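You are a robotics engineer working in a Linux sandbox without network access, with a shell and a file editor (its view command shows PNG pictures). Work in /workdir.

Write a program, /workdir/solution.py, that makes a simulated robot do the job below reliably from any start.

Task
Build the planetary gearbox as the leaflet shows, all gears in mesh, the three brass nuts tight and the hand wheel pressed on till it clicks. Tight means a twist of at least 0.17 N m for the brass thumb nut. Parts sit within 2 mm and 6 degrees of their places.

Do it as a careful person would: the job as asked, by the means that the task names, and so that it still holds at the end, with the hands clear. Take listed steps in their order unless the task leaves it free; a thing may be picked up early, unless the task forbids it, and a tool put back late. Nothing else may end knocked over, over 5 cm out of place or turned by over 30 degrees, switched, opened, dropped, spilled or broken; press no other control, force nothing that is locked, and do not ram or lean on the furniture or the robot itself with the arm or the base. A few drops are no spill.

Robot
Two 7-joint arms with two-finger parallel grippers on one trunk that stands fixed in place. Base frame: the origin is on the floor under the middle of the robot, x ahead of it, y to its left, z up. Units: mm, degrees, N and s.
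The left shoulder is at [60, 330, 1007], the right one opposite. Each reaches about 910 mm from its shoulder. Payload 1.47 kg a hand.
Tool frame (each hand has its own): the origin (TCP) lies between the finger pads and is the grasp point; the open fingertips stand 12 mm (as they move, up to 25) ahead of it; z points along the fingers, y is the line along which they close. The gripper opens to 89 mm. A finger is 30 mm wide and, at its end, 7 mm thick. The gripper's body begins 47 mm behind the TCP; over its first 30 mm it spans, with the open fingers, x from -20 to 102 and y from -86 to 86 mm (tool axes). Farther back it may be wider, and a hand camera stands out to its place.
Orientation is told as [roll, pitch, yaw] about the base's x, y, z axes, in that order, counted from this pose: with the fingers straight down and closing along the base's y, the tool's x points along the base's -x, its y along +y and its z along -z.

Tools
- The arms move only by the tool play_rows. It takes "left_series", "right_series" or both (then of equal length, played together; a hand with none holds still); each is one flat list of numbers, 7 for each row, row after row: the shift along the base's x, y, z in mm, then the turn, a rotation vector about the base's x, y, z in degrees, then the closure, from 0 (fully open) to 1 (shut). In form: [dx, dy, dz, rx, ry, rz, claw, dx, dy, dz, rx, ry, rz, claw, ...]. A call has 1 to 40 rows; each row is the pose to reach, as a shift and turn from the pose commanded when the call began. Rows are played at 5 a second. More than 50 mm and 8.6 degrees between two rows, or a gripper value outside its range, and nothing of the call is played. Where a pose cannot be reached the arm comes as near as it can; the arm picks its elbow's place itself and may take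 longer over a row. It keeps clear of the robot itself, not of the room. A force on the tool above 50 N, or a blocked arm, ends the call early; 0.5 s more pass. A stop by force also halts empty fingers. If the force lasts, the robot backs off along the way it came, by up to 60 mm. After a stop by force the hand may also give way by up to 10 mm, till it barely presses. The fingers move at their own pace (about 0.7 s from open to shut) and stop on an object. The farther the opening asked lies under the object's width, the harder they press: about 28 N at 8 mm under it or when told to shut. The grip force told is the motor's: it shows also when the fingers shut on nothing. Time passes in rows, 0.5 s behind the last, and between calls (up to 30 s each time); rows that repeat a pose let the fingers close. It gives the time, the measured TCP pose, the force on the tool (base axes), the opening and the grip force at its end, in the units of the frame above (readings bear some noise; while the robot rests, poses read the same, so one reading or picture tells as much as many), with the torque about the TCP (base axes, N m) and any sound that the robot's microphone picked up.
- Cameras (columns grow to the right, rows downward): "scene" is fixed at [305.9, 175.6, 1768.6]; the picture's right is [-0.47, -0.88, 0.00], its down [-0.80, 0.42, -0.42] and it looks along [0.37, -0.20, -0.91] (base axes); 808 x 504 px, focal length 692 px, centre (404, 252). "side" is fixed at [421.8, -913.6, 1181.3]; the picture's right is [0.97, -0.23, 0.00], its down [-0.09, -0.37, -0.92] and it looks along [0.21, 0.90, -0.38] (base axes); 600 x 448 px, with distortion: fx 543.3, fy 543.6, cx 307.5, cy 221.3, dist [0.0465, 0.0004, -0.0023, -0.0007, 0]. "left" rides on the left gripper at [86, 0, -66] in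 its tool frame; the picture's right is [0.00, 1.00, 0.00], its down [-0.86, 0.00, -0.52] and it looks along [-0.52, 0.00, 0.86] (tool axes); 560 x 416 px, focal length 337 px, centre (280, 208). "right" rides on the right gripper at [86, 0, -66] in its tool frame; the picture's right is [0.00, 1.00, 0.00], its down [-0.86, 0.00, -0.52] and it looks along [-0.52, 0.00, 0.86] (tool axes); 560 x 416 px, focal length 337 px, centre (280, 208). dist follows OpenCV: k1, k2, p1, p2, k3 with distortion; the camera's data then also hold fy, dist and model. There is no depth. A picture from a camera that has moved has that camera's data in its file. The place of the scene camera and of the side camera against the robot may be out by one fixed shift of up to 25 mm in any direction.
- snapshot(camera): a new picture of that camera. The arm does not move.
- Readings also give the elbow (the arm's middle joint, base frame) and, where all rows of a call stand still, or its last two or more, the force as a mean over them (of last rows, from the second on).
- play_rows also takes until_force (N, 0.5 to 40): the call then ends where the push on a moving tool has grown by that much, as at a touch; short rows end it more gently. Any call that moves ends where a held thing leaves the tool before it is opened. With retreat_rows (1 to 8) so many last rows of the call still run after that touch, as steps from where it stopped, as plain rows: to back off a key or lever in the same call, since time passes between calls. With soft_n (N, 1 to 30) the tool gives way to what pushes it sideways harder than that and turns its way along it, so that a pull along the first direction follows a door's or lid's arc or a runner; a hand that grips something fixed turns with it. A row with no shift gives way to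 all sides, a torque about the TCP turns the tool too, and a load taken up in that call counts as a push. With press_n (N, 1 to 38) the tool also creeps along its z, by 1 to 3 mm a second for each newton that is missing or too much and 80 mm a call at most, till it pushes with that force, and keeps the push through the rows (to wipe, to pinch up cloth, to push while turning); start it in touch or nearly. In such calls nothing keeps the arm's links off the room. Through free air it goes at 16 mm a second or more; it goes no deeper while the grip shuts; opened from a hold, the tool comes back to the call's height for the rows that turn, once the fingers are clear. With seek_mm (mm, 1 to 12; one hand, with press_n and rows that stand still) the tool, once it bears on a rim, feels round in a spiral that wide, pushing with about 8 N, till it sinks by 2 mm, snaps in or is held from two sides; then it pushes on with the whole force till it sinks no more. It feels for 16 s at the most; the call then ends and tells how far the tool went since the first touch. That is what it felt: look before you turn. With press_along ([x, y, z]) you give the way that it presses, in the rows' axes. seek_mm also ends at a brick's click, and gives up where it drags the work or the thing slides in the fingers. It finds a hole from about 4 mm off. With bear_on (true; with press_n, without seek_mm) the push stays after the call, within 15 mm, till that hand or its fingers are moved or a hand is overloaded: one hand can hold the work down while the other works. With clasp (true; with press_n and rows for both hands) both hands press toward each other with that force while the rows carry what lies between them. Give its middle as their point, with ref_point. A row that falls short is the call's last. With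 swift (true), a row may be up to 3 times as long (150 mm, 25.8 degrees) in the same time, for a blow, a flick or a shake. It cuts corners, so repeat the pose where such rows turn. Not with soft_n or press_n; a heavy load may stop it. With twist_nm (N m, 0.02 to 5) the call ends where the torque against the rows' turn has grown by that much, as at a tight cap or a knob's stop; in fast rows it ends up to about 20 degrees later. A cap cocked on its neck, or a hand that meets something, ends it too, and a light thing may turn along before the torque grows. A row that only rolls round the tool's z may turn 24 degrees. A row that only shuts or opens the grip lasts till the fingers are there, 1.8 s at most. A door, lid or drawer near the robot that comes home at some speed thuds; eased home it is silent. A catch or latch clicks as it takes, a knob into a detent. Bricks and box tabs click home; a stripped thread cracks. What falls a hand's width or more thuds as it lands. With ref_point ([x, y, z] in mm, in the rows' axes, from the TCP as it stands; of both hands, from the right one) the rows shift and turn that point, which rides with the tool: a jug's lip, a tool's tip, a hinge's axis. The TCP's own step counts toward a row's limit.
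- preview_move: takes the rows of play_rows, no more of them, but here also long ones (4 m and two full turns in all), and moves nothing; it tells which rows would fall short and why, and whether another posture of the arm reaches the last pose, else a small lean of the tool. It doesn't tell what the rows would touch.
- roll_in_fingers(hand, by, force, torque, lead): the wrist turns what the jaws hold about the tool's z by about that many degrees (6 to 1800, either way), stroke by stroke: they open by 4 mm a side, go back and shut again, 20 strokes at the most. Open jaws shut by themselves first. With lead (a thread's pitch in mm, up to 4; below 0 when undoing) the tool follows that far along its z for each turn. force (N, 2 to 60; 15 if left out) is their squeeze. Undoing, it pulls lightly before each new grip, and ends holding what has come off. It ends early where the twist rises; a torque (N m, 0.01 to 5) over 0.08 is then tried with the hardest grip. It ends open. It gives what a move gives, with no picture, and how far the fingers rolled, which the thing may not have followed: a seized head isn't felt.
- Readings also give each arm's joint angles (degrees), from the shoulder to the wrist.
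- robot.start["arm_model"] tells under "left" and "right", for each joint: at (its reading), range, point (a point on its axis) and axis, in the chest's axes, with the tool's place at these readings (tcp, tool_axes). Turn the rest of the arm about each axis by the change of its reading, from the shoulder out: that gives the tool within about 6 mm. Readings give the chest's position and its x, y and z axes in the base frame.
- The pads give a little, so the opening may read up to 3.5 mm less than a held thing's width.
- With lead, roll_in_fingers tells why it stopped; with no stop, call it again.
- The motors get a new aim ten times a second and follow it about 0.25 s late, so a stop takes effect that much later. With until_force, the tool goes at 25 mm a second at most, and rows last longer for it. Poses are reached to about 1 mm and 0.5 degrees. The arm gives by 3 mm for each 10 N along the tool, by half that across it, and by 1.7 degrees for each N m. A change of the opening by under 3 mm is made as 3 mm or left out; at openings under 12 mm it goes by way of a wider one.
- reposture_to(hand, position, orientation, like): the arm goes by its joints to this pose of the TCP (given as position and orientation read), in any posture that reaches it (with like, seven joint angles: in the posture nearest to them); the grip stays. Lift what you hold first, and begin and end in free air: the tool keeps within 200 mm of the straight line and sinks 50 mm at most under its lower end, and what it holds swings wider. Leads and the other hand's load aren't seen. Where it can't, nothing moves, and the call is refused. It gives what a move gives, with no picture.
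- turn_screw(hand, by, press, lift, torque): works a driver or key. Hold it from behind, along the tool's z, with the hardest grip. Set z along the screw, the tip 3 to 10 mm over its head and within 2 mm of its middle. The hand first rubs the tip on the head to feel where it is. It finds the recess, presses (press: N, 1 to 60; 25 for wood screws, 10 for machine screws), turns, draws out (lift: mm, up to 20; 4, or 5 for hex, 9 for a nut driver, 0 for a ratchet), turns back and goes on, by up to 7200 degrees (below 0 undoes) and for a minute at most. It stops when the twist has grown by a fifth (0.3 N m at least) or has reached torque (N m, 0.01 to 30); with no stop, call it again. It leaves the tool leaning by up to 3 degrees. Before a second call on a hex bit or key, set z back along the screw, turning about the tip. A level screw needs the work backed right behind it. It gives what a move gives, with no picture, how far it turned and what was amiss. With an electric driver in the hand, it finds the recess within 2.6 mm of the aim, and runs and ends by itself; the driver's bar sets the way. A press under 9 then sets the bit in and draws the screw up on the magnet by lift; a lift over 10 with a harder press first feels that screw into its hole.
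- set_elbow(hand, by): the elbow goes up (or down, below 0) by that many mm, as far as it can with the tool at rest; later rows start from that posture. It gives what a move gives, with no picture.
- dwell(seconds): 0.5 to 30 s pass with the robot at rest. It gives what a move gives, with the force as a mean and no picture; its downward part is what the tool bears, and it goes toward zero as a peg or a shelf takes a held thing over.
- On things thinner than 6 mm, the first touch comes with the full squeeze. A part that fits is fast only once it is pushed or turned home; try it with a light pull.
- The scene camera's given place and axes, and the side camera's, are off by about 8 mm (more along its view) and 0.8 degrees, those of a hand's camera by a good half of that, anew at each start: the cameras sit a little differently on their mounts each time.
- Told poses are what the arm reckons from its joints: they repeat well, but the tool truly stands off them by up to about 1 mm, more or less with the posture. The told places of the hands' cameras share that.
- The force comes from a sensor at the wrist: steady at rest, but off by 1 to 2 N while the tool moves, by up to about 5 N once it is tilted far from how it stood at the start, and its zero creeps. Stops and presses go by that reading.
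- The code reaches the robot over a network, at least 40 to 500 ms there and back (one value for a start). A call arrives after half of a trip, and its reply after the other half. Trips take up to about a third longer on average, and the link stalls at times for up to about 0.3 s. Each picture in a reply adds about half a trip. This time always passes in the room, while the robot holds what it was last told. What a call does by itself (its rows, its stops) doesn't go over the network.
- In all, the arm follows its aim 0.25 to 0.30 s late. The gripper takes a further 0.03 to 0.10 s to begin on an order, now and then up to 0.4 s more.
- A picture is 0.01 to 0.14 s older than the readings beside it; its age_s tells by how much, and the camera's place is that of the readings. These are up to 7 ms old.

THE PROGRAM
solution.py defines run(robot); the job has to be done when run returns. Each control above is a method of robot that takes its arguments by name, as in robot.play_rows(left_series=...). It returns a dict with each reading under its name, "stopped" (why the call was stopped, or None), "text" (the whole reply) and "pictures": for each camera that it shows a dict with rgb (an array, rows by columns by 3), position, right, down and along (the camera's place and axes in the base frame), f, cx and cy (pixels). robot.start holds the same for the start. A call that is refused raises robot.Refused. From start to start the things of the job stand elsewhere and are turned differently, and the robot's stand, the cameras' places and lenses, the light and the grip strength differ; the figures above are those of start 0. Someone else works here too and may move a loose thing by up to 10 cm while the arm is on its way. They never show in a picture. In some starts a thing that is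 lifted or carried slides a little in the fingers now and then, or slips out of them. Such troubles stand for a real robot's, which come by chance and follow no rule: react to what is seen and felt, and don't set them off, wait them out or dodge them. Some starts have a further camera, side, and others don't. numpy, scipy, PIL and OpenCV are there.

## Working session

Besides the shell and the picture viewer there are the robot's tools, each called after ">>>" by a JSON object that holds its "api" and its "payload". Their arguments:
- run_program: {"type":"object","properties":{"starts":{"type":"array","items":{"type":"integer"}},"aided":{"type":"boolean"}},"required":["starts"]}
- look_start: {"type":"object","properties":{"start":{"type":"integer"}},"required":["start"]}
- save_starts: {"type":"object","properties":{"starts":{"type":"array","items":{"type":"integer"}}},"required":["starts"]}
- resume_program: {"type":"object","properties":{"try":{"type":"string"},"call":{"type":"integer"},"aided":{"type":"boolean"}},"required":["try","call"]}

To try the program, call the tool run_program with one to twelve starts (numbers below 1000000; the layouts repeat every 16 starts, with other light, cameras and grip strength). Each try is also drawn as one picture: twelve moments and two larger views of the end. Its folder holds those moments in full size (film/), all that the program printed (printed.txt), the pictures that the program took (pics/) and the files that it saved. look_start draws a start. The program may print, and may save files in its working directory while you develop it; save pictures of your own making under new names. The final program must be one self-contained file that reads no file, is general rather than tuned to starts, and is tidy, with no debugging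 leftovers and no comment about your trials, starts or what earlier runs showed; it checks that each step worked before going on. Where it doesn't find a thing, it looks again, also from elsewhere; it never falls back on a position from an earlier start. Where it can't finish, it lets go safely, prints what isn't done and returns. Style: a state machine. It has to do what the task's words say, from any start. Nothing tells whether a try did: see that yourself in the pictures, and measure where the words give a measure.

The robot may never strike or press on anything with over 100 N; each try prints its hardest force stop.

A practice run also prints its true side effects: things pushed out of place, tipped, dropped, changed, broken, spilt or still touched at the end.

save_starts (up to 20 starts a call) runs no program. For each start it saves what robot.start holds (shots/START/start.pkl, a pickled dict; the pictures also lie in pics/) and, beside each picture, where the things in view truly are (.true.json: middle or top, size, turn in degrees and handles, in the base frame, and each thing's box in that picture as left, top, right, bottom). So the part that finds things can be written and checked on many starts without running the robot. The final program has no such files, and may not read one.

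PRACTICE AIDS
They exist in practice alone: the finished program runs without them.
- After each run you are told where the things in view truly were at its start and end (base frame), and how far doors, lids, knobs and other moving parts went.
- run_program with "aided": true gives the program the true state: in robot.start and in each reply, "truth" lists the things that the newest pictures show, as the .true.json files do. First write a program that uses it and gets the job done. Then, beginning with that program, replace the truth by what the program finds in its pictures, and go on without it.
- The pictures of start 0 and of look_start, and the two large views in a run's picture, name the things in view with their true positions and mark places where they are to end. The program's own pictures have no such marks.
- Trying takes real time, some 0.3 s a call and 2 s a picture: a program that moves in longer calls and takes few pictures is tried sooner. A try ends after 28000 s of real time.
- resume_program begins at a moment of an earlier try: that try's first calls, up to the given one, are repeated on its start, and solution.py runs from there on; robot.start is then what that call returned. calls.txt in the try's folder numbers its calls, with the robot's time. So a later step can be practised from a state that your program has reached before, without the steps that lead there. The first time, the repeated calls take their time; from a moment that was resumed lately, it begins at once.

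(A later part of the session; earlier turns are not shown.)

```bash
cd /workdir/dev/src; cat 80_skills.py
```

```text
# ---------------------------------------------------------------- handling the parts

HOVER = 5.0
STANDING = vec(3, 3, 0.15, 0.2, 0.2, 5)
LEANING = vec(3, 3, 0.4, 3, 3, 5)
IN_HAND = vec(0.2, 0.2, 3, 0.2, 0.2, 3)
SWUNG = vec(0.5, 0.5, 3, 4, 4, 3)
LEAST_SWING = 1.3
PROBES = np.array([(0, 0), (0.9, 0), (-0.9, 0), (0, 0.8), (0, -0.8), (1.8, 0), (-1.8, 0), (0, 0)])
THREAD_PITCH = 1.0
TIGHTENING_TORQUE = 0.26
FULL_RUN = 1300.0
HARDEST_PUSH = 45.0


class Load:
    """A part in a hand, with its pose in the tool frame."""

    def __init__(self, arm, shape, held):
        self.arm = arm
        self.shape = shape
        self.held = self.gripped = held
        self.origin = arm.pose

    @property
    def pose(self):
        return self.arm.pose @ self.held

    @property
    def box(self):
        points = carry(self.held, self.shape.skin)
        return np.array([points.min(0), points.max(0)])

    @property
    def is_there(self):
        return abs(self.arm.gap - GRIPS[self.shape].width) < 3.5

    def sight_at_rest(self, view):
        """Measure the part's pose in the hand while it still lies on the bench, where its height is known."""
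        shape, pose = self.shape, view.tool @ self.held
        slack = STANDING if lean_of(shape, pose) < 1 else LEANING
        poses = [fit(shape, pose, [view], slack)]
        if shape in TOP_HEAVY and lean_of(shape, pose) < 3:
            poses.append(fit(shape, shape.reversed(pose), [view], slack))
        pose = max(poses, key=lambda pose: support(shape, pose, [view]))
        self.held = self.gripped = inverse(view.tool) @ pose
        if pose is not poses[0]:
            raise Trouble(f"the {shape.name} lies the other way up")

    def sight(self, view):
        """Measure how the part has slid since. One view tells depth poorly, so that is put down to its height."""
        shape, start, rated = self.shape, view.tool @ self.gripped, []
        twists = (0, -5, 5, -10, 10) if shape.period else (0,)
        for twist, rise, pitch in itertools.product(twists, (0, -3, 3, -6, 6), (0, -8, 8, -16, 16)):
            slide = np.r_[UP * rise, view.tool[:3, 1] * pitch]
            pose = nudged(start @ spin(twist), shape.middle(start), np.eye(3), slide)
            pose = fit(shape, pose, [view], SWUNG if pitch else IN_HAND)
            oddness = 0.03 * bool(twist) + 0.05 * bool(rise) + 0.08 * bool(pitch)
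            if not pitch or shape.size * norm(pose[:3, 2] - start[:3, 2]) > LEAST_SWING:
                rated.append((support(shape, pose, [view]) - oddness, pose))
        share, pose = max(rated, key=lambda item: item[0])
        if share < 0.3:
            raise Trouble(f"the {shape.name} does not show in the hand as it should")
        self.held = inverse(view.tool) @ pose
        if pose is not rated[0][1]:
            self.gripped = self.held
        if norm(shape.middle(pose) - shape.middle(start)) > 8 or angle_between(pose[:3, 2], start[:3, 2]) > 12:
            raise Trouble(f"the {shape.name} has slid too far in the fingers")


class Fitter(Worker):
    """Takes parts, sets them down, and fits them to the gearbox."""

    def __init__(self, robot):
        super().__init__(robot)
        self.load = None
        self.last_looks = []

    def take(self, plan):
        """Grip a thing as planned, after a last look that it still lies there, and lift it."""
        bench, arm, thing = self.bench, plan.arm, plan.thing
        shape, grip, held = thing.shape, GRIPS[thing.shape], inverse(plan.tool) @ thing.pose
        self.travel(arm, backed_off(plan.tool, APPROACH), grip.opening)
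        match = last_look(bench, thing, self.look(arm))
        if match.support < 0.4:
            raise Trouble(f"the {shape.name} is no longer where it was")
        tool = match.pose @ inverse(held)
        if not arm.move(tool, stride=4, until_force=8):
            bench.bumps.append(plan.tool)
            raise Trouble(f"the hand met something on its way to the {shape.name}")
        bench.bumps = []
        self.grip(arm, shape, inverse(arm.pose) @ match.pose)
        if thing is not bench.base:
            bench.things.remove(thing)
        if shape is OUTPUT_CARRIER and not bench.loose(STAND):
            bench.add(STAND, level_pose(match.pose))
        self.load.sight_at_rest(arm.look())
        arm.shift(UP * (28 if shape is OUTPUT_CARRIER else 14), stride=4)
        self.check_load()

    def grip(self, arm, shape, held):
        arm.set_fingers(GRIPS[shape].width - 10)
        self.load = Load(arm, shape, shifted(held, vec(0, -shape.middle(held)[1], 0)))
        self.check_load()

    def check_load(self):
        if not self.load.is_there:
            raise Trouble(f"the {self.load.shape.name} is not in the hand")

    def bring(self, goal):
        load = self.load
        self.travel(load.arm, goal, load=load.box, without=self.bench.base if load.shape is BASE else None)
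        self.check_load()

    def let_go(self):
        """Open the fingers and draw them off the part."""
        arm, shape = self.load.arm, self.load.shape
        arm.set_fingers(GRIPS[shape].opening)
        self.load = None
        arm.move(backed_off(arm.aim, APPROACH), stride=8)

    def set_down(self, rest):
        """Lower the load until it rests on the bench, let go, and note where it lies."""
        bench, arm, shape = self.bench, self.load.arm, self.load.shape
        self.bring(shifted(rest, UP * 12))
        arm.move(shifted(rest, -UP * 3), stride=1.5, until_force=3)
        pose = shape.righted(self.load.pose)
        if tilt_of(pose) < GRIPS[shape].topples + 6:
            pose = frame(shape.middle(pose), join(heading_of(pose)))
            pose[2, 3] = bench.floor(pose[:3, 3])
        if shape is BASE:
            bench.base.pose = pose
        else:
            bench.add(shape, pose)
        self.let_go()

    def free_hands(self):
        """Set down what is held, and take the hands up."""
        load = self.load
        if load and load.is_there:
            load.arm.shift(UP * 10, stride=2)
            thing, rest = Thing(load.shape, load.pose), None
            if load.shape is not BASE:
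                tilts, spots = range(0, GRIPS[load.shape].topples + 1, 5), spots_for(self.bench, load.arm, thing)
                rest = best_rest(self.bench, load.arm, load.shape, tilts, spots, load.held)
            self.set_down(rest[1]["rest"] if rest else load.origin)
        elif load and load.shape is BASE:
            self.bench.base.pose = level_pose(shifted(load.pose, UP * (self.bench.level - load.pose[2, 3])))
        self.load = None
        for arm in self.arms:
            arm.aim = arm.pose
            arm.move(arm.within_reach(shifted(arm.aim, UP * max(0, self.bench.level + 110 - arm.aim[2, 3]))), stride=10)

    def sight_gearbox(self, views, others=()):
        """Correct the base's pose by views of all that is built. Only several views can correct its height."""
        bench, shape = self.bench, gearbox_shape(self.bench)
        others = [*others, *((thing.shape, thing.pose) for thing in bench.strays())]
        start = shifted(bench.base.pose, UP * (bench.level - bench.base.pose[2, 3]))
        slack, best = vec(4, 4, 2 if len(views) > 1 else 0.3, 0.001, 0.001, 3), (0, start)
        for shift in [0 * UP] + [polar(r, angle) for r in (4, 8, 13) for angle in range(0, 360, 240 // r)]:
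            pose = fit(shape, shifted(start, shift), views, slack, others=others)
            best = max(best, (support(shape, pose, views, others), pose), key=lambda item: item[0])
            if best[0] > 0.52:
                break
        if best[0] < 0.36:
            raise Trouble("the gearbox does not show as it should")
        bench.base.pose = level_pose(best[1])

    def locate_base(self):
        """See from high up where the base stands. Its plate tells, since a fallen part may hide the rest."""
        bench, place = self.bench, self.bench.base.pose[:3, 3]
        arm, aside = self.nearest_arm(place), polar(50 * (self.troubles > 1), 100 * self.troubles)
        view = self.look_from(arm, self.overhead(arm, place + aside, 330))
        poses = [fit(PLATE, pose, [view], vec(4, 4, 0.3, 0.001, 0.001, 3))
                 for pose in (bench.base.pose, find_base(bench, view, place, 150).pose)]
        stayed, moved = (support(PLATE, pose, [view]) for pose in poses)
        if max(stayed, moved) < 0.55:
            raise Trouble("the base is not to be seen")
        bench.base.pose = level_pose(poses[1] if moved > stayed + 0.12 else poses[0])

    def trim_arm(self, arm):
        """Make the heights that an arm tells at the gearbox agree with those of the bench."""
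        bench = self.bench
        views = self.close_views(arm, carry(bench.base.pose, UP * HOUSING_TOP), 180)
        self.sight_gearbox(views)
        shift = UP * (bench.level - bench.base.pose[2, 3])
        arm.correct(shift)
        bench.base.pose = shifted(bench.base.pose, shift)
        self.last_looks = [(arm, view) for view in views]

    def find_on_gearbox(self, shape):
        """The match of a part that has fallen on the gearbox, from what has changed there since the last looks."""
        bench, views = self.bench, []
        for arm, before in self.last_looks:
            views.append(self.look_from(arm, before.tool))
            views[-1].foreground = changes(views[-1], before, bench.top)
        middle = bench.base.pose[:3, 3] * FLAT + UP * bench.top
        matches = [polish(bench, search(bench, shape, middle, 75, views, attitudes(shape)), views)
                   for attitudes in (flat_attitudes, leaning_attitudes)]
        return max((match for match in matches if match.likely), key=lambda match: match.merit, default=None)

    def line_up(self, mouth, over):
        """Bring the load just over a pose on the base, by what the hand's camera sees of both."""
        load, arm, bench = self.load, self.load.arm, self.bench
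        for attempt in range(3):
            view = arm.look()
            load.sight(view)
            self.sight_gearbox([view], [(load.shape, load.pose)])
            miss = inverse(bench.base.pose @ mouth) @ load.pose
            if attempt and norm(miss[:2, 3]) < 0.2 + 0.25 * attempt and norm(rotvec_of(miss[:3, :3])) < 1.5:
                break
            arm.settle(self.tool_for(shifted(mouth, UP * over)))

    def tool_for(self, pose):
        """The tool's pose that has the load in a pose on the base."""
        return self.bench.base.pose @ pose @ inverse(self.load.held)

    def lower(self, step, mouth, seat):
        """Lower the load gently into the mouth and on toward its seat. Gives by how much it stays above that."""
        arm = self.load.arm
        depth = step.entry - step.height
        lag = (arm.aim - arm.pose)[:3, 3] * FLAT
        entered = shifted(self.tool_for(mouth), lag + UP * max(depth - 4, step.short - 0.5))
        home = shifted(self.tool_for(seat), lag + UP * (step.short - 1))
        arm.follow(arm.path(arm.aim, entered, 0.8) + arm.path(entered, home, 1.0, 1.5),
                   until_force=8 if step.shape.radius > STUD_CIRCLE else 4)
        self.check_load()
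        return self.load.pose[2, 3] - (self.bench.base.pose @ seat)[2, 3]

    def insert(self, step, seat):
        """Put the load on its seat and let go. Where it lands on a rim or a tooth, try again a little aside.

        Gives how far above its seat it was let go.
        """
        arm, depth = self.load.arm, step.entry - step.height
        mouth = mouth_of(self.bench, step, seat)
        self.bring(self.tool_for(shifted(mouth, UP * (depth + HOVER + 3))))
        self.line_up(mouth, depth + HOVER)
        sideways = inverse(self.bench.base.pose)[:3, :3] @ arm.pose[:3, :2]
        twists = (0, 7, -7, 14, 0, 7, -7, 0) if step.shape in (MIDDLE_CARRIER, SUN) else (0,) * 8
        for attempt, (aside, twist) in enumerate(zip(PROBES, twists)):
            probe = shifted(mouth, sideways @ aside * FLAT) @ spin(twist)
            if attempt:
                arm.settle(self.tool_for(shifted(probe, UP * min(above + 4, depth + 3))))
            above = self.lower(step, probe, seat)
            if above < max(step.short + 1.5, min(depth - 3.5, 6)):
                self.let_go()
                return above
            if step.shape is RING and above < 20:
                break
            arm.shift(UP * 4, stride=2)
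        arm.shift(UP * (depth + HOVER - above), stride=2)
        raise Trouble(f"the {step.shape.name} does not go in")

    def view_from_above(self, arm):
        """A close view straight down the gearbox's axis, which shows best where the parts with play stand."""
        bench = self.bench
        target = bench.base.pose[:3, 3] * FLAT + UP * bench.top
        cloud = bench.cloud(target, 200)
        poses = [self.overhead(arm, target, distance) for distance in range(165, 260, 15)]
        clear = (pose for pose in poses if bench.clearance(pose, WIDEST, cloud) > 12)
        view = self.look_from(arm, next(clear, poses[-1]))
        self.sight_gearbox([view])
        return view

    def sight_floating(self, view):
        """Measure anew how the parts with play stand. A carrier may have swung round; its planets show how far."""
        bench, parts = self.bench, floating(self.bench)
        for part in reversed(parts):
            others = [(thing.shape, thing.pose) for thing, other in zip(bench.gearbox(), [None] + bench.built)
                      if other is not part]
            swings = (0, -5, 5, -10, 10, -15, 15, -21, 21) if part.shape is not SUN else (0,)
            if part.shape in CARRIERS and parts[1:]:
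                swings = [wrap(bearing_of(planet.pose[:3, 3]) - heading_of(part.pose), 120) for planet in parts[1:]]
            twists = (0, -10, 10) if part.shape not in CARRIERS else (0,)
            poses = [fit(part.shape, bench.base.pose @ spin(swing) @ part.pose @ spin(twist), [view],
                         vec(1.5, 1.5, 0.001, 0.001, 0.001, 10), others=others)
                     for swing, twist in itertools.product(swings, twists)]
            pose = max(poses, key=lambda pose: support(part.shape, pose, [view], others))
            part.pose = level_pose(inverse(bench.base.pose) @ pose)

    def seat_views(self, arm, shape, seat):
        """Look from the side and from above at a part just put in."""
        bench = self.bench
        part = Thing(shape, bench.base.pose @ seat)
        bench.things.append(part)
        try:
            sides = bench.viewpoints(arm, carry(part.pose, UP * shape.height), 175)
            if not sides:
                raise Trouble("there is no room for a close look")
            side = min(sides, key=lambda pose: (angle_between(pose[:3, 2], -UP)
                                                + 0.2 * angle_between(pose[:3, 0], arm.aim[:3, 0])))
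            return [self.look_from(arm, side), self.view_from_above(arm)]
        finally:
            bench.things.remove(part)

    def sight_seated(self, step, seat, views):
        """The best match of a part on or over its seat."""
        bench, part = self.bench, Thing(step.shape, seat)
        bench.built.append(part)
        self.sight_floating(views[-1])
        bench.built.pop()
        others = [(thing.shape, thing.pose) for thing in bench.gearbox()]
        matches = [Match(step.shape, bench.base.pose @ shifted(pose, UP * rise), views, others,
                         vec(1, 1, 2, 3, 3, 10), (5, 4, 3, 2, 2))
                   for pose in (part.pose, seat) for rise in np.arange(0, step.entry - step.height + 2, 2.5)]
        return max(matches, key=lambda match: match.support)

    def hover_at(self, arm, tools, opening, over):
        """Bring the empty hand just over the easiest of some tool poses on the base. Gives that pose."""
        bench = self.bench
        cloud = bench.cloud(bench.base.middle, 200)
        rated = [(swivel_of(arm, bench.base.pose @ tool) / 50
                  - min(bench.clearance(shifted(bench.base.pose @ tool, UP * 4), opening, cloud), 3), tool)
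                 for tool in tools if arm.reaches(shifted(bench.base.pose @ tool, UP * over))]
        if not rated:
            raise Trouble(f"the {arm.side} hand does not reach that far")
        tool = min(rated, key=lambda item: item[0])[1]
        self.travel(arm, shifted(bench.base.pose @ tool, UP * over), opening)
        self.sight_gearbox([arm.look()])
        arm.settle(shifted(bench.base.pose @ tool, UP * over))
        return bench.base.pose @ tool

    def true_up(self, planet):
        """Pinch a planet where it should stand: the pads draw it round the axis and square its teeth."""
        grip, station = GRIPS[PLANET], bearing_of(planet.pose[:3, 3])
        station -= wrap(station, 120)
        seat = turned_seats(PLANET, polar(PIN_CIRCLE, station, planet.pose[2, 3]))[0]
        tools = [seat @ grip.tool(station - TOOTH_PITCH / 2 + angle, 0, 0, grip.depth - 1) for angle in (0, 180)]
        arm = self.nearest_arm(carry(self.bench.base.pose, seat[:3, 3]))
        tool = self.hover_at(arm, tools, grip.width + 18, 14)
        if arm.shift(UP * (tool - arm.pose)[2, 3], stride=2, until_force=4):
            arm.set_fingers(grip.width - 3)
            arm.set_fingers(grip.opening)
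        arm.shift(UP * APPROACH, stride=8)
        self.sight_floating(self.view_from_above(arm))

    def push(self, step, pose, height, force):
        """Push a part down to a height with the fingertips. Gives by how much it stays above that.

        Shut fingers are set along the slope of a cocked part, to meet its high side first.
        """
        shape, headings = step.shape, np.arange(0, 360, 15)
        if tilt_of(pose) > 4 and not step.push_with:
            headings = headings[abs(wrap(headings - bearing_of(pose[:3, 2]), 180)) < 25]
        place = shape.middle(pose) * FLAT + UP * (height + GRIPS[shape].band[1] + fingertip(step.push_with))
        rise = pose[2, 3] - height + shape.radius * norm(pose[:2, 2])
        arm = self.nearest_arm(carry(self.bench.base.pose, place))
        tool = self.hover_at(arm, [frame(place, tool_axes(heading)) for heading in headings], step.push_with, rise + 8)
        arm.shift(-UP * (rise + 10 + force / 2), stride=1, until_force=force)
        above = arm.pose[2, 3] - tool[2, 3]
        arm.shift(UP * APPROACH, stride=8)
        return above

    def start_nut(self, seat):
        """Set the held nut on its stud and give it its first half turn."""
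        arm = self.load.arm
        self.bring(self.tool_for(shifted(seat, UP * (HOVER + 5))))
        self.line_up(seat, HOVER + 2)
        arm.shift(-UP * (HOVER + 7), stride=0.6, until_force=3)
        self.check_load()
        axis = frame(self.load.pose[:3, 3])
        angle = wrap(bearing_of(arm.pose[:3, 0]) - arm.azimuth(axis[:3, 3])) + 110
        turns = [axis @ spin(-k) @ inverse(axis) @ arm.aim for k in np.arange(8, angle, 8)]
        arm.play(turns, press_n=4)
        arm.unload()
        self.let_go()

    def tighten(self, nut):
        """Run a nut down its stud and twist it tight. Gives the angle that it took, and whether it came tight."""
        grip, rolled = GRIPS[NUT], 0.0
        arm = self.nearest_arm(carry(self.bench.base.pose, nut.pose[:3, 3]))
        tools = [nut.pose @ grip.tool(angle, 0, 0, grip.depth) for angle in grip.angles]
        tool = self.hover_at(arm, tools, grip.opening, 12)
        arm.shift(UP * (tool - arm.pose)[2, 3], stride=2, until_force=4)
        for _ in range(3):
            reply = arm.took(self.robot.roll_in_fingers(hand=arm.side, by=1800, torque=TIGHTENING_TORQUE,
                                                        lead=THREAD_PITCH))
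            arm.opening, rolled = arm.gap, rolled + reply.get("fingers rolled", 0)
            if reply["stopped"]:
                break
        arm.set_fingers(max(arm.gap, grip.opening))
        arm.shift(UP * APPROACH, stride=8)
        return rolled, "torque asked" in (reply["stopped"] or "")

    def press_wheel(self, wheel):
        """Press the wheel down its shaft with shut fingers, harder and harder until it clicks."""
        arm = self.nearest_arm(self.bench.base.middle)
        tools = [frame(carry(wheel.pose, UP * (WHEEL.height + FINGERS_SHUT)), tool_axes(heading))
                 for heading in range(0, 360, 15)]
        self.hover_at(arm, tools, 0, 12)
        arm.shift(-UP * 22, stride=1, until_force=4)
        way = unit(-UP - 0.27 * unit((arm.pose[:3, 3] - arm.shoulder) * FLAT))
        for force in (15, 27, 38, 38):
            home = self.clicked
            arm.play([arm.aim] * 8, press_n=force, press_along=way.tolist())
            if home:
                break
        for _ in range(8):
            if self.clicked or arm.force[2] > HARDEST_PUSH or arm.reply["stopped"]:
                break
            arm.play([shifted(arm.aim, way)] * 4)
        arm.shift(-way * 0.7 * arm.force[2], stride=4)
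        arm.shift(UP * APPROACH, stride=8)
        if not self.clicked:
            raise Trouble("the hand wheel has not clicked")

    @property
    def clicked(self):
        return any(sound in arm.sounds for arm in self.arms for sound in ("snap", "click"))
```

```bash
cd /workdir/dev/src; cat 50_bench.py 55_grasp.py
```

```text
# ---------------------------------------------------------------- what lies on the bench

HOUSING_TOP = 36.4
COUNTS = {PLANET: 6, RING: 2, NUT: 3}
STALE = 1.5
EASY_REACH = 680.0
BOX_ALLOWANCE = vec(0.8, 0.8, 1, 1, 2, 2, 2.5, 2.5, 2.5, 2.5, 2.5, 2.5, 3, 8, 6)
BOX_CORNERS = np.array(list(itertools.product((0.0, 1.0), repeat=3)))


def box_corners(pose, boxes):
    return carry(pose, boxes[..., :1, :] + BOX_CORNERS * (boxes[..., 1:, :] - boxes[..., :1, :]))


def lowest_of_hand(tool, gap):
    return (box_corners(tool, gripper_boxes(round(gap)))[..., 2].min(1) - BOX_ALLOWANCE).min()


class Thing:
    """A part, or some other thing, where it was last seen; doubt is how far off that may be."""

    def __init__(self, shape, pose, doubt=0.0):
        self.shape = shape
        self.pose = pose
        self.doubt = doubt

    @property
    def middle(self):
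        return self.shape.middle(self.pose)


class Bench:
    """The board, the loose things on and around it, and the parts built on the base, in the base's frame.

    Bumps are the grasps in which a hand has met something since it last took a part.
    """

    def __init__(self, board):
        self.board = board
        self.leaflet = None
        self.table = np.array([-BOARD_HALF - 10, BOARD_HALF + (110, 10)])
        self.base = None
        self.built = []
        self.things = []
        self.bumps = []

    @property
    def level(self):
        return self.board[2, 3]

    def follow_base(self, pose):
        """Correct where the whole bench stands, now that the base's pose is better known."""
        shift = pose[:3, 3] - self.base.pose[:3, 3]
        self.board, self.leaflet = shifted(self.board, shift), shifted(self.leaflet, shift)
        self.base.pose = level_pose(pose)

    def inside(self, points):
        """How far points lie inside the board's outline."""
        return (BOARD_HALF - abs(carry(inverse(self.board), points)[..., :2])).min(-1)

    def on_table(self, points):
        """How far points lie inside the part of the table that is looked over."""
        local = carry(inverse(self.board), points)[..., :2]
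        return np.minimum(local - self.table[0], self.table[1] - local).min(-1)

    def may_fall(self, thing):
        """Whether a part leans or stands on its rim with its foot close to the table's edge."""
        points = carry(thing.pose, thing.shape.skin)
        return 20 < tilt_of(thing.pose) < 160 and self.on_table(points[points[:, 2].argmin()]) < 12

    def floor(self, points):
        return np.where(self.inside(points) > 0, self.level, self.level - BOARD_THICKNESS)

    def sunk(self, shape, pose):
        """How deep a part in this pose would reach into the board or the table."""
        points = carry(pose, shape.skin)
        depth = self.level - points[:, 2]
        return np.maximum(depth - BOARD_THICKNESS, np.minimum(depth, self.inside(points))).max()

    def levels(self, middles, radius):
        """The heights on which a part's lowest point may rest, each with the middles for which it can."""
        inside = self.inside(middles)
        levels = [(self.level, inside > -3), (self.level - BOARD_THICKNESS, inside < 0.6 * radius)]
        if self.base:
            over = abs(carry(inverse(self.base.pose), middles)[:, :2]).max(1) < 65
            levels += [(z, over) for z in np.arange(self.level + 10, self.top + 5, 6.5)]
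        return [(level, where) for level, where in levels if where.any()]

    def gearbox(self):
        return [self.base] + [Thing(part.shape, self.base.pose @ part.pose) for part in self.built]

    def fitted(self, shape):
        return [part for part in self.built if part.shape is shape]

    @property
    def top(self):
        """The height of the gearbox's top, not counting the studs and the shaft."""
        heights = [part.pose[2, 3] + part.shape.height for part in self.built if part.shape is not SUN]
        return self.level + max(heights + [HOUSING_TOP])

    def loose(self, shape):
        return [thing for thing in self.things if thing.shape is shape]

    def strays(self):
        """The loose parts that lie on the gearbox."""
        return [thing for thing in self.things
                if thing.shape in GRIPS and abs(carry(inverse(self.base.pose), thing.middle)[:2]).max() < 60]

    def lacks(self, shape):
        return len(self.loose(shape)) + len(self.fitted(shape)) < COUNTS.get(shape, 1)

    def add(self, shape, pose):
        """Note a part; if that makes one too many of its kind, the one noted longest ago has been moved."""
        same = self.loose(shape)
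        if same and not self.lacks(shape):
            same[0].doubt = STALE
        self.things.append(Thing(shape, pose))
        return self.things[-1]

    def overlaps(self, shape, pose):
        """Whether a part in this pose would take the place of something known."""
        return any(norm(thing.middle - shape.middle(pose)) < 0.5 * min(thing.shape.radius, shape.radius)
                   for thing in self.around() if thing.shape in GRIPS)

    def around(self, without=None):
        return [thing for thing in self.gearbox() + self.things if thing is not without]

    def blockers(self, place, without=None):
        """What may hide something at a place, as (shape, pose)."""
        return [(thing.shape, thing.pose) for thing in self.around(without)
                if thing.doubt < 1 and norm((thing.middle - place)[:2]) < 70 + thing.shape.radius]

    def cloud(self, place, reach, without=None):
        """Points on everything near a place, each with its doubt as a fourth column."""
        clouds = []
        for thing in [Thing(BOARD, self.board, 0.5), Thing(LEAFLET, self.leaflet, 4.0)] + self.around(without):
            points = carry(thing.pose, thing.shape.skin)
            clouds.append(np.c_[points, np.full(len(points), thing.doubt)])
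        cloud = np.vstack(clouds)
        return cloud[norm(cloud[:, :2] - place[:2], axis=1) < reach]

    def clearance(self, tool, gap, cloud, load=None):
        """How much more room than it needs the hand has, with a box for its load if it has one."""
        boxes, allowance = gripper_boxes(round(gap)), BOX_ALLOWANCE
        if load is not None:
            boxes, allowance = np.vstack([boxes, load[None]]), np.r_[allowance, 1.0]
        corners = box_corners(tool, boxes)
        room = ((corners[..., 2] - self.floor(corners)).min(1) - allowance).min()
        cloud = cloud[cloud[:, 2] > corners[..., 2].min() - 25]
        if room > -1 and len(cloud):
            points = carry(inverse(tool), cloud[:, :3]).astype(np.float32)
            for (low, high), needed in zip(boxes.astype(np.float32), allowance):
                outside = np.maximum(np.maximum(low - points, points - high), 0)
                room = min(room, (np.sqrt((outside * outside).sum(1)) - cloud[:, 3]).min() - needed)
        return room

    def route(self, arm, goal, gap, load=None, without=None):
        """Poses that lift the hand, take it across no higher than it has to be, and lower it on the goal."""
        margin, least = (15, 55) if load is None else (9, 18)
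        line = [arm.aim] + arm.path(arm.aim, goal, 22.0)
        cloud = self.cloud((arm.aim[:3, 3] + goal[:3, 3]) / 2, norm((goal - arm.aim)[:2, 3]) / 2 + 170, without)
        depth = gripper_boxes(round(gap))[0] if load is None else load
        lifts = []
        for pose in line:
            near = cloud[norm(cloud[:, :2] - pose[:2, 3], axis=1) < 150]
            bottom = box_corners(pose, depth)[:, 2].min()
            lift = max(0, self.level + least - bottom)
            while lift < 200 and self.clearance(arm.within_reach(shifted(pose, UP * lift)), gap, near, load) < margin:
                lift += 10
            lifts.append(lift)
        spacing = abs(np.arange(len(line))[:, None] - np.arange(len(line)))
        lifts = (np.array(lifts) - 12 * np.maximum(spacing - 2, 0)).max(1)
        raised = [arm.within_reach(shifted(pose, UP * lift)) for pose, lift in zip(line, lifts)]
        eased = [shifted(goal, UP * height) for height in (14, 6, 2) if height < lifts[-1]]
        corners = [arm.aim] + raised + raised[-1:] + eased + [goal]
        return [pose for a, b in zip(corners, corners[1:]) for pose in arm.path(a, b, 30.0, 8.3)]

    def viewpoints(self, arm, target, distance):
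        """Poses, one for each side it can be seen from, in which the open hand looks at a target."""
        cloud, poses = self.cloud(target, 220), []
        for side in range(-135, 136, 45):
            for farther, lean in sorted(itertools.product((0, 25, 50, 80), range(0, 41, 5)), key=sum):
                pose = arm.viewpoint(target, distance + farther, arm.azimuth(target) + side, arm.lean(target, lean))
                if arm.reaches(pose) and self.clearance(pose, WIDEST, cloud) > 12:
                    poses.append(pose)
                    break
        return poses

    def free_spots(self, arm, part, keep_off, takers):
        """Places where an arm can set a part down within easy reach of one of the takers, the best first."""
        grid = np.array([(x, y, 0.0) for x in np.arange(35 - BOARD_HALF[0], BOARD_HALF[0], 12)
                         for y in np.arange(-BOARD_HALF[1] - 130, BOARD_HALF[1] + 131, 12)])
        spots = carry(self.board, grid)
        spots[:, 2] = self.floor(spots)
        spots = spots[np.any([norm((spots - taker.shoulder)[:, :2], axis=1) < EASY_REACH for taker in takers], 0)]
        stretch = np.maximum(norm((spots - arm.shoulder)[:, :2], axis=1) - EASY_REACH, 0)
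        inside = self.inside(spots)
        room = np.minimum(np.where(inside > 0, inside + 8, -inside), self.on_table(spots) - 15)
        for thing in self.around(part) + list(keep_off):
            away = norm((spots - thing.pose[:3, 3])[:, :2], axis=1) - thing.shape.radius - thing.doubt
            room = np.minimum(room, away - (12 if thing.shape is BASE else 0))
        room -= part.shape.radius
        merit = (np.minimum(room, 35) - 0.03 * norm(spots - part.middle, axis=1) - 0.4 * stretch
                 - 8 * (spots[:, 2] < self.level - 1))
        chosen = []
        for k in np.argsort(-merit):
            if room[k] > 4 and stretch[k] < 110 and len(chosen) < 3 and all(norm(spots[k] - s) > 40 for s in chosen):
                chosen.append(spots[k])
        return chosen
# ---------------------------------------------------------------- how the parts are held


class Grip:
    """The round band by which a part is taken, and how it is best held for fitting.

    tips is the fingertips' height on the part, topples the tilt from which it still falls upright,
    and rests are further tilts in which it stays when it is let go.
    """

    def __init__(self, width, band, tips, every=15, first=0, topples=0, rests=()):
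        self.width = width
        self.band = band
        self.middle = sum(band) / 2
        self.depth = self.middle - tips
        self.angles = np.arange(first, 360, every)
        self.topples = topples
        self.rests = rests

    @property
    def opening(self):
        return min(WIDEST, self.width + 9)

    def tool(self, angle, pitch, across, depth):
        """The tool's pose in the part's frame, the band's middle lying across and deep in the pads."""
        axes = turn(UP * angle) @ turn((0, -pitch, 0)) @ HANGING
        return frame(UP * self.middle - axes @ vec(across, 0, fingertip(self.width) - depth), axes)

    def is_firm(self, pitch, across, depth):
        """Whether enough of the band lies on the pads."""
        along = np.linspace(*self.band, 25) - self.middle
        x, z = across + along * np.sin(np.radians(pitch)), depth + along * np.cos(np.radians(pitch))
        length = self.band[1] - self.band[0]
        return np.mean((abs(x) < 13.5) & (z > 0) & (z < 30)) * length >= min(0.8 * length, 4.2)


GRIPS = {
    BASE: Grip(80.8, (27, 36), tips=29.5, every=60),
    LARGE_BEARING: Grip(31.7, (0, 8), tips=3.0, topples=45),
    SMALL_BEARING: Grip(21.6, (0, 7), tips=2.3, topples=45),
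    OUTPUT_CARRIER: Grip(58.1, (19.4, 24.2), tips=18.0, every=10),
    MIDDLE_CARRIER: Grip(58.1, (12.3, 17.1), tips=11.0, every=10),
    PLANET: Grip(24.2, (0, 11), tips=2.3, every=30, first=15, topples=40),
    SUN: Grip(7.8, (14, 48), tips=24.0, topples=20),
    RING: Grip(80.8, (0, 18), tips=5.0, every=60, topples=20),
    COVER: Grip(31.6, (6, 15), tips=7.3, topples=20),
    NUT: Grip(23.6, (4.9, 14.2), tips=5.5, topples=10, rests=(40, 50, 90, 100)),
    SPACER: Grip(14.8, (0, 10), tips=2.3, topples=30),
    WHEEL: Grip(46.0, (10.2, 19.5), tips=9.0, every=30, first=15, topples=10, rests=(90,)),
}
ACROSS = (0, 3, -3, 5, -5, 8, -8, 10.5, -10.5)
BY_THE_CORNER = (12, -12, 12.7, -12.7)
APPROACH = 35.0


class Plan:
    """How an arm is to take a thing, and where to: onto a seat on the base, or to a rest on the bench."""

    def __init__(self, cost, arm, thing, tool, seat=None, rest=None):
        self.cost = cost
        self.arm = arm
        self.thing = thing
        self.tool = tool
        self.seat = seat
        self.rest = rest


def cheapest(plans):
    return min((plan for plan in plans if plan), key=lambda plan: plan.cost, default=None)


def backed_off(tool, distance):
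    return shifted(tool, -distance * tool[:3, 2])


def apart(tool, other):
    """About how far the fingertips of two hands are from each other."""
    miss = inverse(other) @ tool
    return norm(miss[:3, 3]) + norm(rotvec_of(miss[:3, :3])) / 4


def swivel_of(arm, tool, wanted=0.0):
    """How far the hand's camera is turned from a wanted way, counted from straight ahead of the shoulder."""
    return abs(wrap(bearing_of(tool[:3, 0]) - arm.azimuth(tool[:3, 3])) - wanted)


def grasp_options(arm, thing, pitches, offsets):
    """The grasps within the arm's reach, as (cost, angle, pitch, across, depth), the cheapest first."""
    grip, options = GRIPS[thing.shape], []
    for angle, pitch in itertools.product(grip.angles, pitches):
        tool = thing.pose @ grip.tool(angle, pitch, 0, grip.depth)
        slant, roll = 180 - tilt_of(tool), abs(90 - angle_between(tool[:3, 1], UP))
        if slant < 62 and arm.reaches(tool) and arm.reaches(shifted(backed_off(tool, APPROACH), UP * 15), 6):
            cost = (0.03 * abs(pitch) + 0.02 * slant + 0.04 * roll + 0.003 * swivel_of(arm, tool)
                    + 8 / arm.spare_reach(tool))
            options += [(cost + 0.06 * abs(across) + 0.4 * (across in BY_THE_CORNER) + 0.25 * abs(deeper),
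                         angle, pitch, across, grip.depth + deeper) for across, deeper in itertools.product(*offsets)
                        if grip.is_firm(pitch, across, grip.depth + deeper)]
    return sorted(options)


def best_grasp(bench, arm, thing, pitches, offsets, goal_for, least=0.0):
    """The best plan to take a thing, at one of the pitches and of the offsets across and into the pads.

    goal_for(held) gives the cost and the goal of a hold, if it has one. The hand needs the least room given, and
    wants the more, the more often it has bumped.
    """
    grip, shape, wanted = GRIPS[thing.shape], thing.shape, 4.0 + 2 * len(bench.bumps)
    own = carry(thing.pose, shape.skin[norm(shape.skin[:, :2], axis=1) > grip.width / 2 + 1])
    cloud = np.vstack([bench.cloud(thing.middle, 170, thing), np.c_[own, np.zeros(len(own))]])
    best, goals = None, {}
    for cost, angle, *hold in grasp_options(arm, thing, pitches, offsets):
        kind = (angle % (shape.period or 1), *hold)
        if best and cost > best.cost:
            break
        if kind in goals and goals[kind] is None:
            continue
        tool, room = thing.pose @ grip.tool(angle, *hold), wanted
        for back, gap in ((0, grip.width), (0, grip.opening), (15, grip.opening), (APPROACH, grip.opening)):
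            room = min(room, bench.clearance(backed_off(tool, back), gap, cloud)) if room > least else room
        if room > least and kind not in goals:
            goals[kind] = goal_for(inverse(grip.tool(angle, *hold)))
        if room > least and goals[kind]:
            cost += 0.3 * (wanted - room) + 2 * max(-room, 0) + 3 * sum(apart(tool, bump) < 3 for bump in bench.bumps)
            best = cheapest([best, Plan(cost + goals[kind][0], arm, thing, tool, **goals[kind][1])])
    return best


def best_seat(bench, arm, step, seats, cloud, held):
    """Of the seats that are all the same to the gearbox, the easiest for the hand."""
    grip, best = GRIPS[step.shape], None
    tools = [(bench.base.pose @ seat @ inverse(held), seat) for seat in seats]
    for tool, seat in sorted(tools, key=lambda item: swivel_of(arm, item[0], step.swivel)):
        cost = 0.004 * swivel_of(arm, tool, step.swivel) + 15 / max(arm.spare_reach(tool), 1)
        above = shifted(tool, UP * (step.entry - step.height + 25))
        if (best and cost > best[0]) or not (arm.reaches(tool, 15) and arm.reaches(above)):
            continue
        room = min(bench.clearance(shifted(tool, UP * (step.short + up)), gap, cloud)
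                   for up, gap in ((0.5, grip.width), (0.5, grip.opening), (12, grip.opening)))
        if room > 0 and (best is None or cost + 0.3 * max(0, 3 - room) < best[0]):
            best = (cost + 0.3 * max(0, 3 - room), {"seat": seat})
    return best


def best_rest(bench, arm, shape, tilts, spots, held):
    """How to set a held part down on one of the spots, given with their clouds, at the least of the tilts."""
    grip, holds = GRIPS[shape], [held, shape.reversed(held)] if shape.reversible else [held]
    for tilt, drop, held in itertools.product(tilts, (0, 1.5, 3) if grip.topples else (0,), holds):
        upright = turn(-swing_to(tool_axes(0) @ held[:3, 2])) @ tool_axes(0)
        low = frame(axes=upright @ turn((0, -np.sign(held[0, 2]) * tilt, 0)))
        low = shifted(low, UP * (drop - shape.lowest(low @ held)) - shape.middle(low @ held) * FLAT)
        if min(lowest_of_hand(low, gap) for gap in (grip.width, grip.opening)) < 0:
            continue
        for (rank, (spot, cloud)), side in itertools.product(enumerate(spots), (0, 45, -45, 90, -90, 130, -130)):
            tool = shifted(spin(arm.azimuth(spot) + side) @ low, spot)
            if (arm.reaches(tool, 20) and arm.reaches(shifted(backed_off(tool, APPROACH), UP * 20))
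                    and all(bench.clearance(tool, gap, cloud) > 0 for gap in (grip.width, grip.opening))):
                return 0.3 * rank + 0.06 * tilt + 0.4 * drop, {"rest": tool}
    return None


def plan_fitting(bench, arms, thing, step):
    """A plan that takes a part straight to its seat, held nearly square to the hand."""
    seats, cloud = seats_for(bench, step), bench.cloud(bench.base.middle, 220, thing)
    pitches = (0,) if step.shape is NUT else range(-15, 16, 5)
    return cheapest(best_grasp(bench, arm, thing, pitches, (ACROSS, (0, -1.5)),
                               functools.partial(best_seat, bench, arm, step, seats, cloud)) for arm in arms)


def spots_for(bench, arm, thing, keep_off=(), takers=()):
    return [(spot, bench.cloud(spot, 170, thing)) for spot in bench.free_spots(arm, thing, keep_off, takers or [arm])]


def plan_moving(bench, arms, thing, keep_off=(), takers=()):
    """A plan that sets a part down in a free place within easy reach, upright or at least nearer to it."""
    grip, plans = GRIPS[thing.shape], []
    tilts = [*range(0, grip.topples + 1, 5), *(tilt for tilt in grip.rests if tilt < tilt_of(thing.pose) - 30)]
    offsets = (ACROSS + BY_THE_CORNER, (0, -0.8, -1.5, -3, 2) if tilt_of(thing.pose) < 150 else (-1.5, -3, -4.2))
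    for arm in arms:
        spots = spots_for(bench, arm, thing, keep_off, [] if arm in takers else takers)
        plans.append(best_grasp(bench, arm, thing, range(-175, 180, 5), offsets,
                                functools.partial(best_rest, bench, arm, thing.shape, tilts, spots), least=-0.7))
    return cheapest(plans)


def plan_shifting_base(bench, arms, place):
    """A plan that takes the base, upright, to a new place."""
    def goal_for(arm, held):
        tool = place @ inverse(held)
        return (0, {"rest": tool}) if arm.reaches(shifted(tool, UP * 40)) else None

    return cheapest(best_grasp(bench, arm, bench.base, range(-20, 21, 5), (ACROSS, (0,)),
                               functools.partial(goal_for, arm)) for arm in arms)
```

```bash
cd /workdir/dev; cat src/75_gearbox.py; cat lib.py | head -90; cat exp9.py
```

```text
# ---------------------------------------------------------------- the gearbox, step by step


class Step:
    """One part of the leaflet. Heights are those of its foot over the base's foot.

    It sits at its height and first meets something at its entry. The fingers let go of it short of its seat
    where they would touch first, and push it home with the opening given. The hand comes with a swivel
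    where it has to turn the part.
    """

    def __init__(self, shape, height, entry, short=0.0, push_with=0.0, swivel=0.0):
        self.shape = shape
        self.height = height
        self.entry = entry
        self.short = short
        self.push_with = push_with
        self.swivel = swivel


STEPS = [
    Step(LARGE_BEARING, 29.0, 36.4, short=5.5),
    Step(OUTPUT_CARRIER, 18.7, 37.0, short=1.8),
    *[Step(PLANET, 42.9, 52.7)] * 3,
    Step(RING, 36.4, 85.0, push_with=64),
    Step(MIDDLE_CARRIER, 42.9, 53.9, short=2.0),
    *[Step(PLANET, 60.0, 70.9)] * 3,
    Step(RING, 54.4, 85.0, push_with=64),
    Step(SUN, 60.0, 71.0),
    Step(COVER, 72.4, 109.3, push_with=20),
    Step(SMALL_BEARING, 81.4, 109.3, short=5.0, push_with=12),
    *[Step(NUT, 83.5, 85.0, swivel=115)] * 3,
    Step(SPACER, 88.7, 109.3, push_with=12),
    Step(WHEEL, 101.0, 109.3),
]
CARRIERS = (OUTPUT_CARRIER, MIDDLE_CARRIER)
NUT_TRAVEL = 5.2


def top_stage(bench):
    """The carrier that was put in last, and the planets on it."""
    first = max(k for k, part in enumerate(bench.built) if part.shape in CARRIERS)
    return bench.built[first], [part for part in bench.built[first:] if part.shape is PLANET]


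def floating(bench):
    """The built parts that have play and matter to the next step."""
    if bench.fitted(SMALL_BEARING) or not bench.fitted(OUTPUT_CARRIER):
        return []
    if bench.fitted(SUN):
        return bench.fitted(SUN)
    carrier, planets = top_stage(bench)
    return planets if len(planets) == 3 else [carrier] + planets


def seats_for(bench, step):
    """All the poses on the base in which a step's part is in its place.

    The carriers' pins are set in line with the studs; then all planets mesh with a gap toward the axis.
    """
    shape, places, taken = step.shape, [0 * UP], []
    if shape is PLANET:
        places, taken = thirds(PIN_CIRCLE), top_stage(bench)[1]
    elif shape is NUT:
        places, taken = thirds(STUD_CIRCLE), bench.fitted(NUT)
    return [seat for place in places if all(norm((part.pose[:3, 3] - place)[:2]) > 15 for part in taken)
            for seat in turned_seats(shape, place + UP * step.height)]


def arms_for(bench, arms, step):
    """The arms that reach one of a step's seats from straight above."""
    tools = [frame(carry(bench.base.pose, seat[:3, 3] * FLAT + UP * (step.entry + 55)), HANGING)
             for seat in seats_for(bench, step)]
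    return [arm for arm in arms if max(map(arm.spare_reach, tools)) > 12]


def turned_seats(shape, place):
    first = TOOTH_PITCH / 2 if shape is PLANET else 0
    return [frame(place, join(heading)) for heading in np.arange(first, 360, shape.period or 15)]


def mouth_of(bench, step, seat):
    """The seat, shifted and turned to meet the parts below it as they stand now."""
    shape, place, twist = step.shape, seat[:3, 3], 0.0
    if shape is PLANET:
        pins = carry(top_stage(bench)[0].pose, np.array(thirds(PIN_CIRCLE)))
        place = min(pins, key=lambda pin: norm(pin - seat[:3, 3]))
    elif shape in (MIDDLE_CARRIER, SUN):
        planets = top_stage(bench)[1]
        place = np.mean([planet.pose[:3, 3] for planet in planets], 0)
        phases = [2 * bearing_of(planet.pose[:3, 3] - place) - heading_of(planet.pose) + TOOTH_PITCH / 2
                  for planet in planets]
        twist = wrap(phases[0] + np.mean(wrap(np.array(phases) - phases[0], TOOTH_PITCH)), TOOTH_PITCH)
    elif shape in (SMALL_BEARING, SPACER, WHEEL):
        place = (bench.fitted(SMALL_BEARING) or bench.fitted(SUN))[0].pose[:3, 3]
    return shifted(seat, (place - seat[:3, 3]) * FLAT) @ spin(twist)


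def clash_with_ring(planet):
    """How far a planet's teeth stand from the middle of the gaps of a ring on the studs."""
    place = planet.pose[:3, 3] * FLAT
    phase = wrap(heading_of(planet.pose) + 2 * bearing_of(place) - TOOTH_PITCH / 2, TOOTH_PITCH)
    return abs(np.radians(phase)) * PIN_CIRCLE / 2 + 0.55 * max(norm(place) - PIN_CIRCLE, -1)


def off_station(planet):
    """How far a planet is shifted round the axis, and its teeth turned, from its seat."""
    aside = wrap(bearing_of(planet.pose[:3, 3]), 120)
    phase = wrap(heading_of(planet.pose) - TOOTH_PITCH / 2, TOOTH_PITCH)
    return np.radians(abs(aside) + abs(phase) / 2) * PIN_CIRCLE


def gearbox_shape(bench):
    """The base with all that is built on it, as one shape."""
    shape = Shape("gearbox", 2 * (bench.top - bench.level))
    for part in [Thing(BASE, np.eye(4))] + bench.built:
        shape.join(part.shape, part.pose)
    return shape


def gaps_to(bench, place):
    """How far each loose thing would be from the base at a place."""
    middles = carry(inverse(place), np.reshape([thing.middle for thing in bench.things], (-1, 3)))
    return norm(np.maximum(abs(middles[:, :2]) - 60, 0), axis=1) - [thing.shape.radius for thing in bench.things]


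def things_in_way(bench, place, gap=15):
    """The things too near to a place for the base, or to its way there."""
    start = bench.base.pose
    passing = np.min([gaps_to(bench, shifted(start, (place - start)[:3, 3] * k / 5)) for k in range(1, 5)], 0)
    blocking = (gaps_to(bench, place) < gap) | (passing < np.minimum(gap - 12, gaps_to(bench, start) - 3))
    return list(itertools.compress(bench.things, blocking))


def work_places(bench, arms):
    """Places for the base at which a hand reaches all studs from straight above, the best first.

    Each comes with the things that lie in its way.
    """
    heading = heading_of(bench.base.pose)
    axes, rated = join(heading - wrap(heading - heading_of(bench.board), 90)), []
    depth, width = BOARD_HALF - 67
    for x, y in itertools.product(np.arange(-depth, 0, 6), np.arange(-width, width + 1, 6)):
        pose = frame(carry(bench.board, vec(x, y, 0)), axes)
        spare = [[arm.spare_reach(frame(carry(pose, stud + UP * 120), HANGING)) for stud in thirds(STUD_CIRCLE)]
                 for arm in arms]
        if np.max(spare, 0).min() < 25:
            continue
        crowd = things_in_way(bench, pose, 22)
        cost = sum(25 if thing.shape in GRIPS else 500 for thing in crowd)
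        cost += np.clip(40 - gaps_to(bench, pose), 0, 18).sum() / 3
        rated.append((cost - min(np.max(spare, 0).min(), 45) - min(np.min(spare), 20), pose, crowd))
    return [item[1:] for item in sorted(rated, key=lambda item: item[0])]
"""dev: load the sources as one module"""
import glob,pickle,sys,os,time,json
for _f in sorted(glob.glob('/workdir/dev/src/*.py')): exec(compile(open(_f).read(),_f,'exec'))
from PIL import Image
np.set_printoptions(suppress=True,precision=2,linewidth=200)
def lv(f,mount=None):
    p=pickle.load(open(f,'rb'))
    if 'png' in p: p['rgb']=cv2.imdecode(p['png'],1)
    return View(p,p.get('mount') if mount is None else mount,frame(p['tcp'],p['R']) if 'tcp' in p else None,p.get('gap',0),p.get('clarity',1.0))
def ps(T): return f"{T[:3,3].round(2)} h{heading_of(T):.1f} t{tilt_of(T):.1f}"
def crop(v,c,half,size,items=(),others=(),text='',gam=0.75):
    sc=size/(2*half); c=v.project(np.array(c,float)); M=np.array([[sc,0,sc*(half-c[0])],[0,sc,sc*(half-c[1])]])
    im=cv2.warpAffine(v.rgb,M,(size,size),flags=cv2.INTER_CUBIC); im=(255*(im/255.)**gam).astype(np.uint8)
    for k,(sh,T) in enumerate(items):
        for q in v.outline(sh,T,[o for o in list(items)+list(others) if o[1] is not T])[1]@M[:,:2].T+M[:,2]: cv2.circle(im,(int(q[0]*4),int(q[1]*4)),3,[(255,0,255),(0,255,0),(0,255,255)][k%3],-1,cv2.LINE_AA,2)
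    cv2.putText(im,text,(3,12),0,0.42,(255,255,0),1); return im
def sheet(T,cols,out='/tmp/a.png'):
    T=list(T)
    while len(T)%cols: T.append(T[0]*0)
    Image.fromarray(np.vstack([np.hstack(T[i:i+cols]) for i in range(0,len(T),cols)])).save(out)
def truth(i):
    T={}
    for f in glob.glob(f'/workdir/shots/{i%16}/pics/*.true.json'):
        d=json.load(open(f)); d=d if isinstance(d,list) else [x for x in d.values() if isinstance(x,list)][0]
        for t in d: T[(t['name'],tuple(t['centre']))]=t
    return sorted(T.values(),key=lambda t:t['name']!='gearbox base')
NAMES={'gearbox base':BASE,'large bearing':LARGE_BEARING,'output carrier':OUTPUT_CARRIER,'middle carrier':MIDDLE_CARRIER,'planet gear':PLANET,'ring gear':RING,'input sun gear':SUN,'gearbox cover':COVER,'small bearing':SMALL_BEARING,'shaft spacer':SPACER}
def survey(s):
    """bench and views of a saved survey"""
    d=f'/workdir/runs/014_start{s}'
    if not os.path.exists(d): d=f'/workdir/runs/013_start{s}'
    S=pickle.load(open(d+'/S.pkl','rb')); b=Bench(S['board']); b.leaflet=S['leaflet']; b.base=Thing(BASE,S['right']['base']); V=[]
    b.board[2,3]=b.base.pose[2,3]; b.leaflet[2,3]=b.board[2,3]-14
    if not os.path.exists(d+'/S2.pkl'):
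        for side in ('left','right'):
            C=[lv(f'{d}/v{n:03d}.pkl',np.eye(4)) for n in S[side]['cal']]
            for v in C: read(b,v)
            M=[find_base(b,v,b.base.pose[:3,3],45,(-12,0,12),[0]).pose for v in C]; P=b.base.pose
            P,S[side]['mount']=calibrate(C,M,shifted(P,UP*((754 if '013' in d else S[side]['base'][2,3]+2)-P[2,3])),True); b.follow_base(P)
        V=[lv(f'{d}/v{n:03d}.pkl',S[side]['mount']) for side in ('left','right') for n in S[side]['cal']+S[side]['sur']]
        B=fit(BOARD,b.board,V,vec(10,10,.01,.01,.01,2),(10,7,5,3,2))
        pickle.dump((S,B,B@inverse(b.board)@b.leaflet,b.base.pose),open(d+'/S2.pkl','wb'))
    S,b.board,b.leaflet,b.base.pose=pickle.load(open(d+'/S2.pkl','rb'))
    V=[lv(f'{d}/v{n:03d}.pkl',S[side]['mount']) for side in ('left','right') for n in S[side]['cal']+S[side]['sur']]
    U=[v for k,v in enumerate(V) if k%9>4]
    for v in U: read(b,v)
    b.table=table_around(b,U)
    for v in V: read(b,v)
    return b,V
def state(run,c):
    S=pickle.load(open(f'/workdir/runs/{run}/c{c:04d}.pkl','rb')); SH={s.name:s for s in list(GRIPS)+[STAND]}
    b=Bench(S['board']); b.leaflet=S['leaflet']; b.table=S['table']; b.base=Thing(BASE,S['base']); b.built=[Thing(SH[x[0]],x[1]) for x in S['built']]
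    b.things=[Thing(SH[x[0]],x[1],x[2]) for x in S['things'] if isinstance(x[0],str)]; b.S=S
    return b
def rv(run,n): return lv(f'/workdir/runs/{run}/v{n:03d}.pkl')
import re
def loads(run):
    """(shape, held at grip, [view numbers]) from a log"""
    SH={s.name:s for s in GRIPS}; out=[]
    for l in open(f'/workdir/runs/{run}/log.txt'):
        m=re.match(r'\s+grip (.*?) (left|right) g\S+ F\[[^]]*\] \[([-\d\. ]+)\] p([-\d.]+) r([-\d.]+) h([-\d.]+)',l)
        if m:
            p,r,h=map(float,m.groups()[3:]); z=unit(vec(np.tan(np.radians(p)),np.tan(np.radians(r)),-1)); x=vec(np.cos(np.radians(h)),-np.sin(np.radians(h)),0); x=unit(x-z*(x@z))
            out.append((SH[m.group(1)],frame(np.array(m.group(3).split(),float),np.c_[x,np.cross(z,x),z]),[]))
        m=re.match(r'\s+held v(\d+)',l)
        if m and out: out[-1][2].append(int(m.group(1)))
    return out
class FakeRobot:
    start=pickle.load(open('/workdir/shots/0/start.pkl','rb'))
def arms_of(b):
    A=[Arm(FakeRobot,s) for s in ('left','right')]
    for a,x in zip(A,b.S['arms']): a.mount,a.camera,a.aim,a.opening,a.shoulder,a.trim,a.clarity=(*x,1.0)[:7]
    return A
def inspected(run,n):
    """bench, thing, views of the close look that ended with view n"""
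    last=None
    for l in open(f'/workdir/runs/{run}/log.txt'):
        m=re.match(r'CHECK (\d+)',l)
        if m: last=int(m.group(1))
        m=re.match(rf'\s+inspect (.*) v{n} \[([-\d. ]+)\]',l)
        if m: p=np.array(m.group(2).split(),float); break
    b=state(run,min(int(f[-8:-4]) for f in glob.glob(f'/workdir/runs/{run}/c0*.pkl') if int(f[-8:-4])>last)); V=[rv(run,n-1),rv(run,n)]
    for v in V: read(b,v)
    return b,min(b.things,key=lambda t:norm(t.pose[:3,3]-p)),V
# dev: let go of parts over the gearbox on purpose, to exercise the recovery
_lu=Fitter.line_up; DROP={}; CAP[0]=3600
def _line_up(w,mouth,over):
    if not DROP:
        R=np.random.default_rng(int(abs(w.bench.base.pose[0,3]*1e6))%100000)
        kinds=[0,1,int(R.integers(2,5)),5,6,int(R.integers(7,10)),10,11,12,13,int(R.integers(14,17)),17,18]
        for k in R.choice(kinds,5,replace=False): DROP[int(k)]=(polar(R.choice([1,2.5,6,14,25,40]),R.uniform(0,360),R.uniform(6,22)),R.uniform(-10,10))
        DROP[99]=None; log('  DROPS',sorted(DROP))
    k=len(w.bench.built)
    if k in DROP:
        d,tw=DROP.pop(k); a=w.load.arm
        goal=shifted(a.aim@spin(tw),d)
        a.move(shifted(a.aim,UP*d[2]),stride=10); w.bring(goal); a.set_fingers(GRIPS[w.load.shape].opening+6); a.set_fingers(GRIPS[w.load.shape].width-10)
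        log('  DROP',w.load.shape.name,d.round(1),round(tw),'gap',a.gap); raise Trouble('dropped on purpose')
    return _lu(w,mouth,over)
Fitter.line_up=_line_up
```

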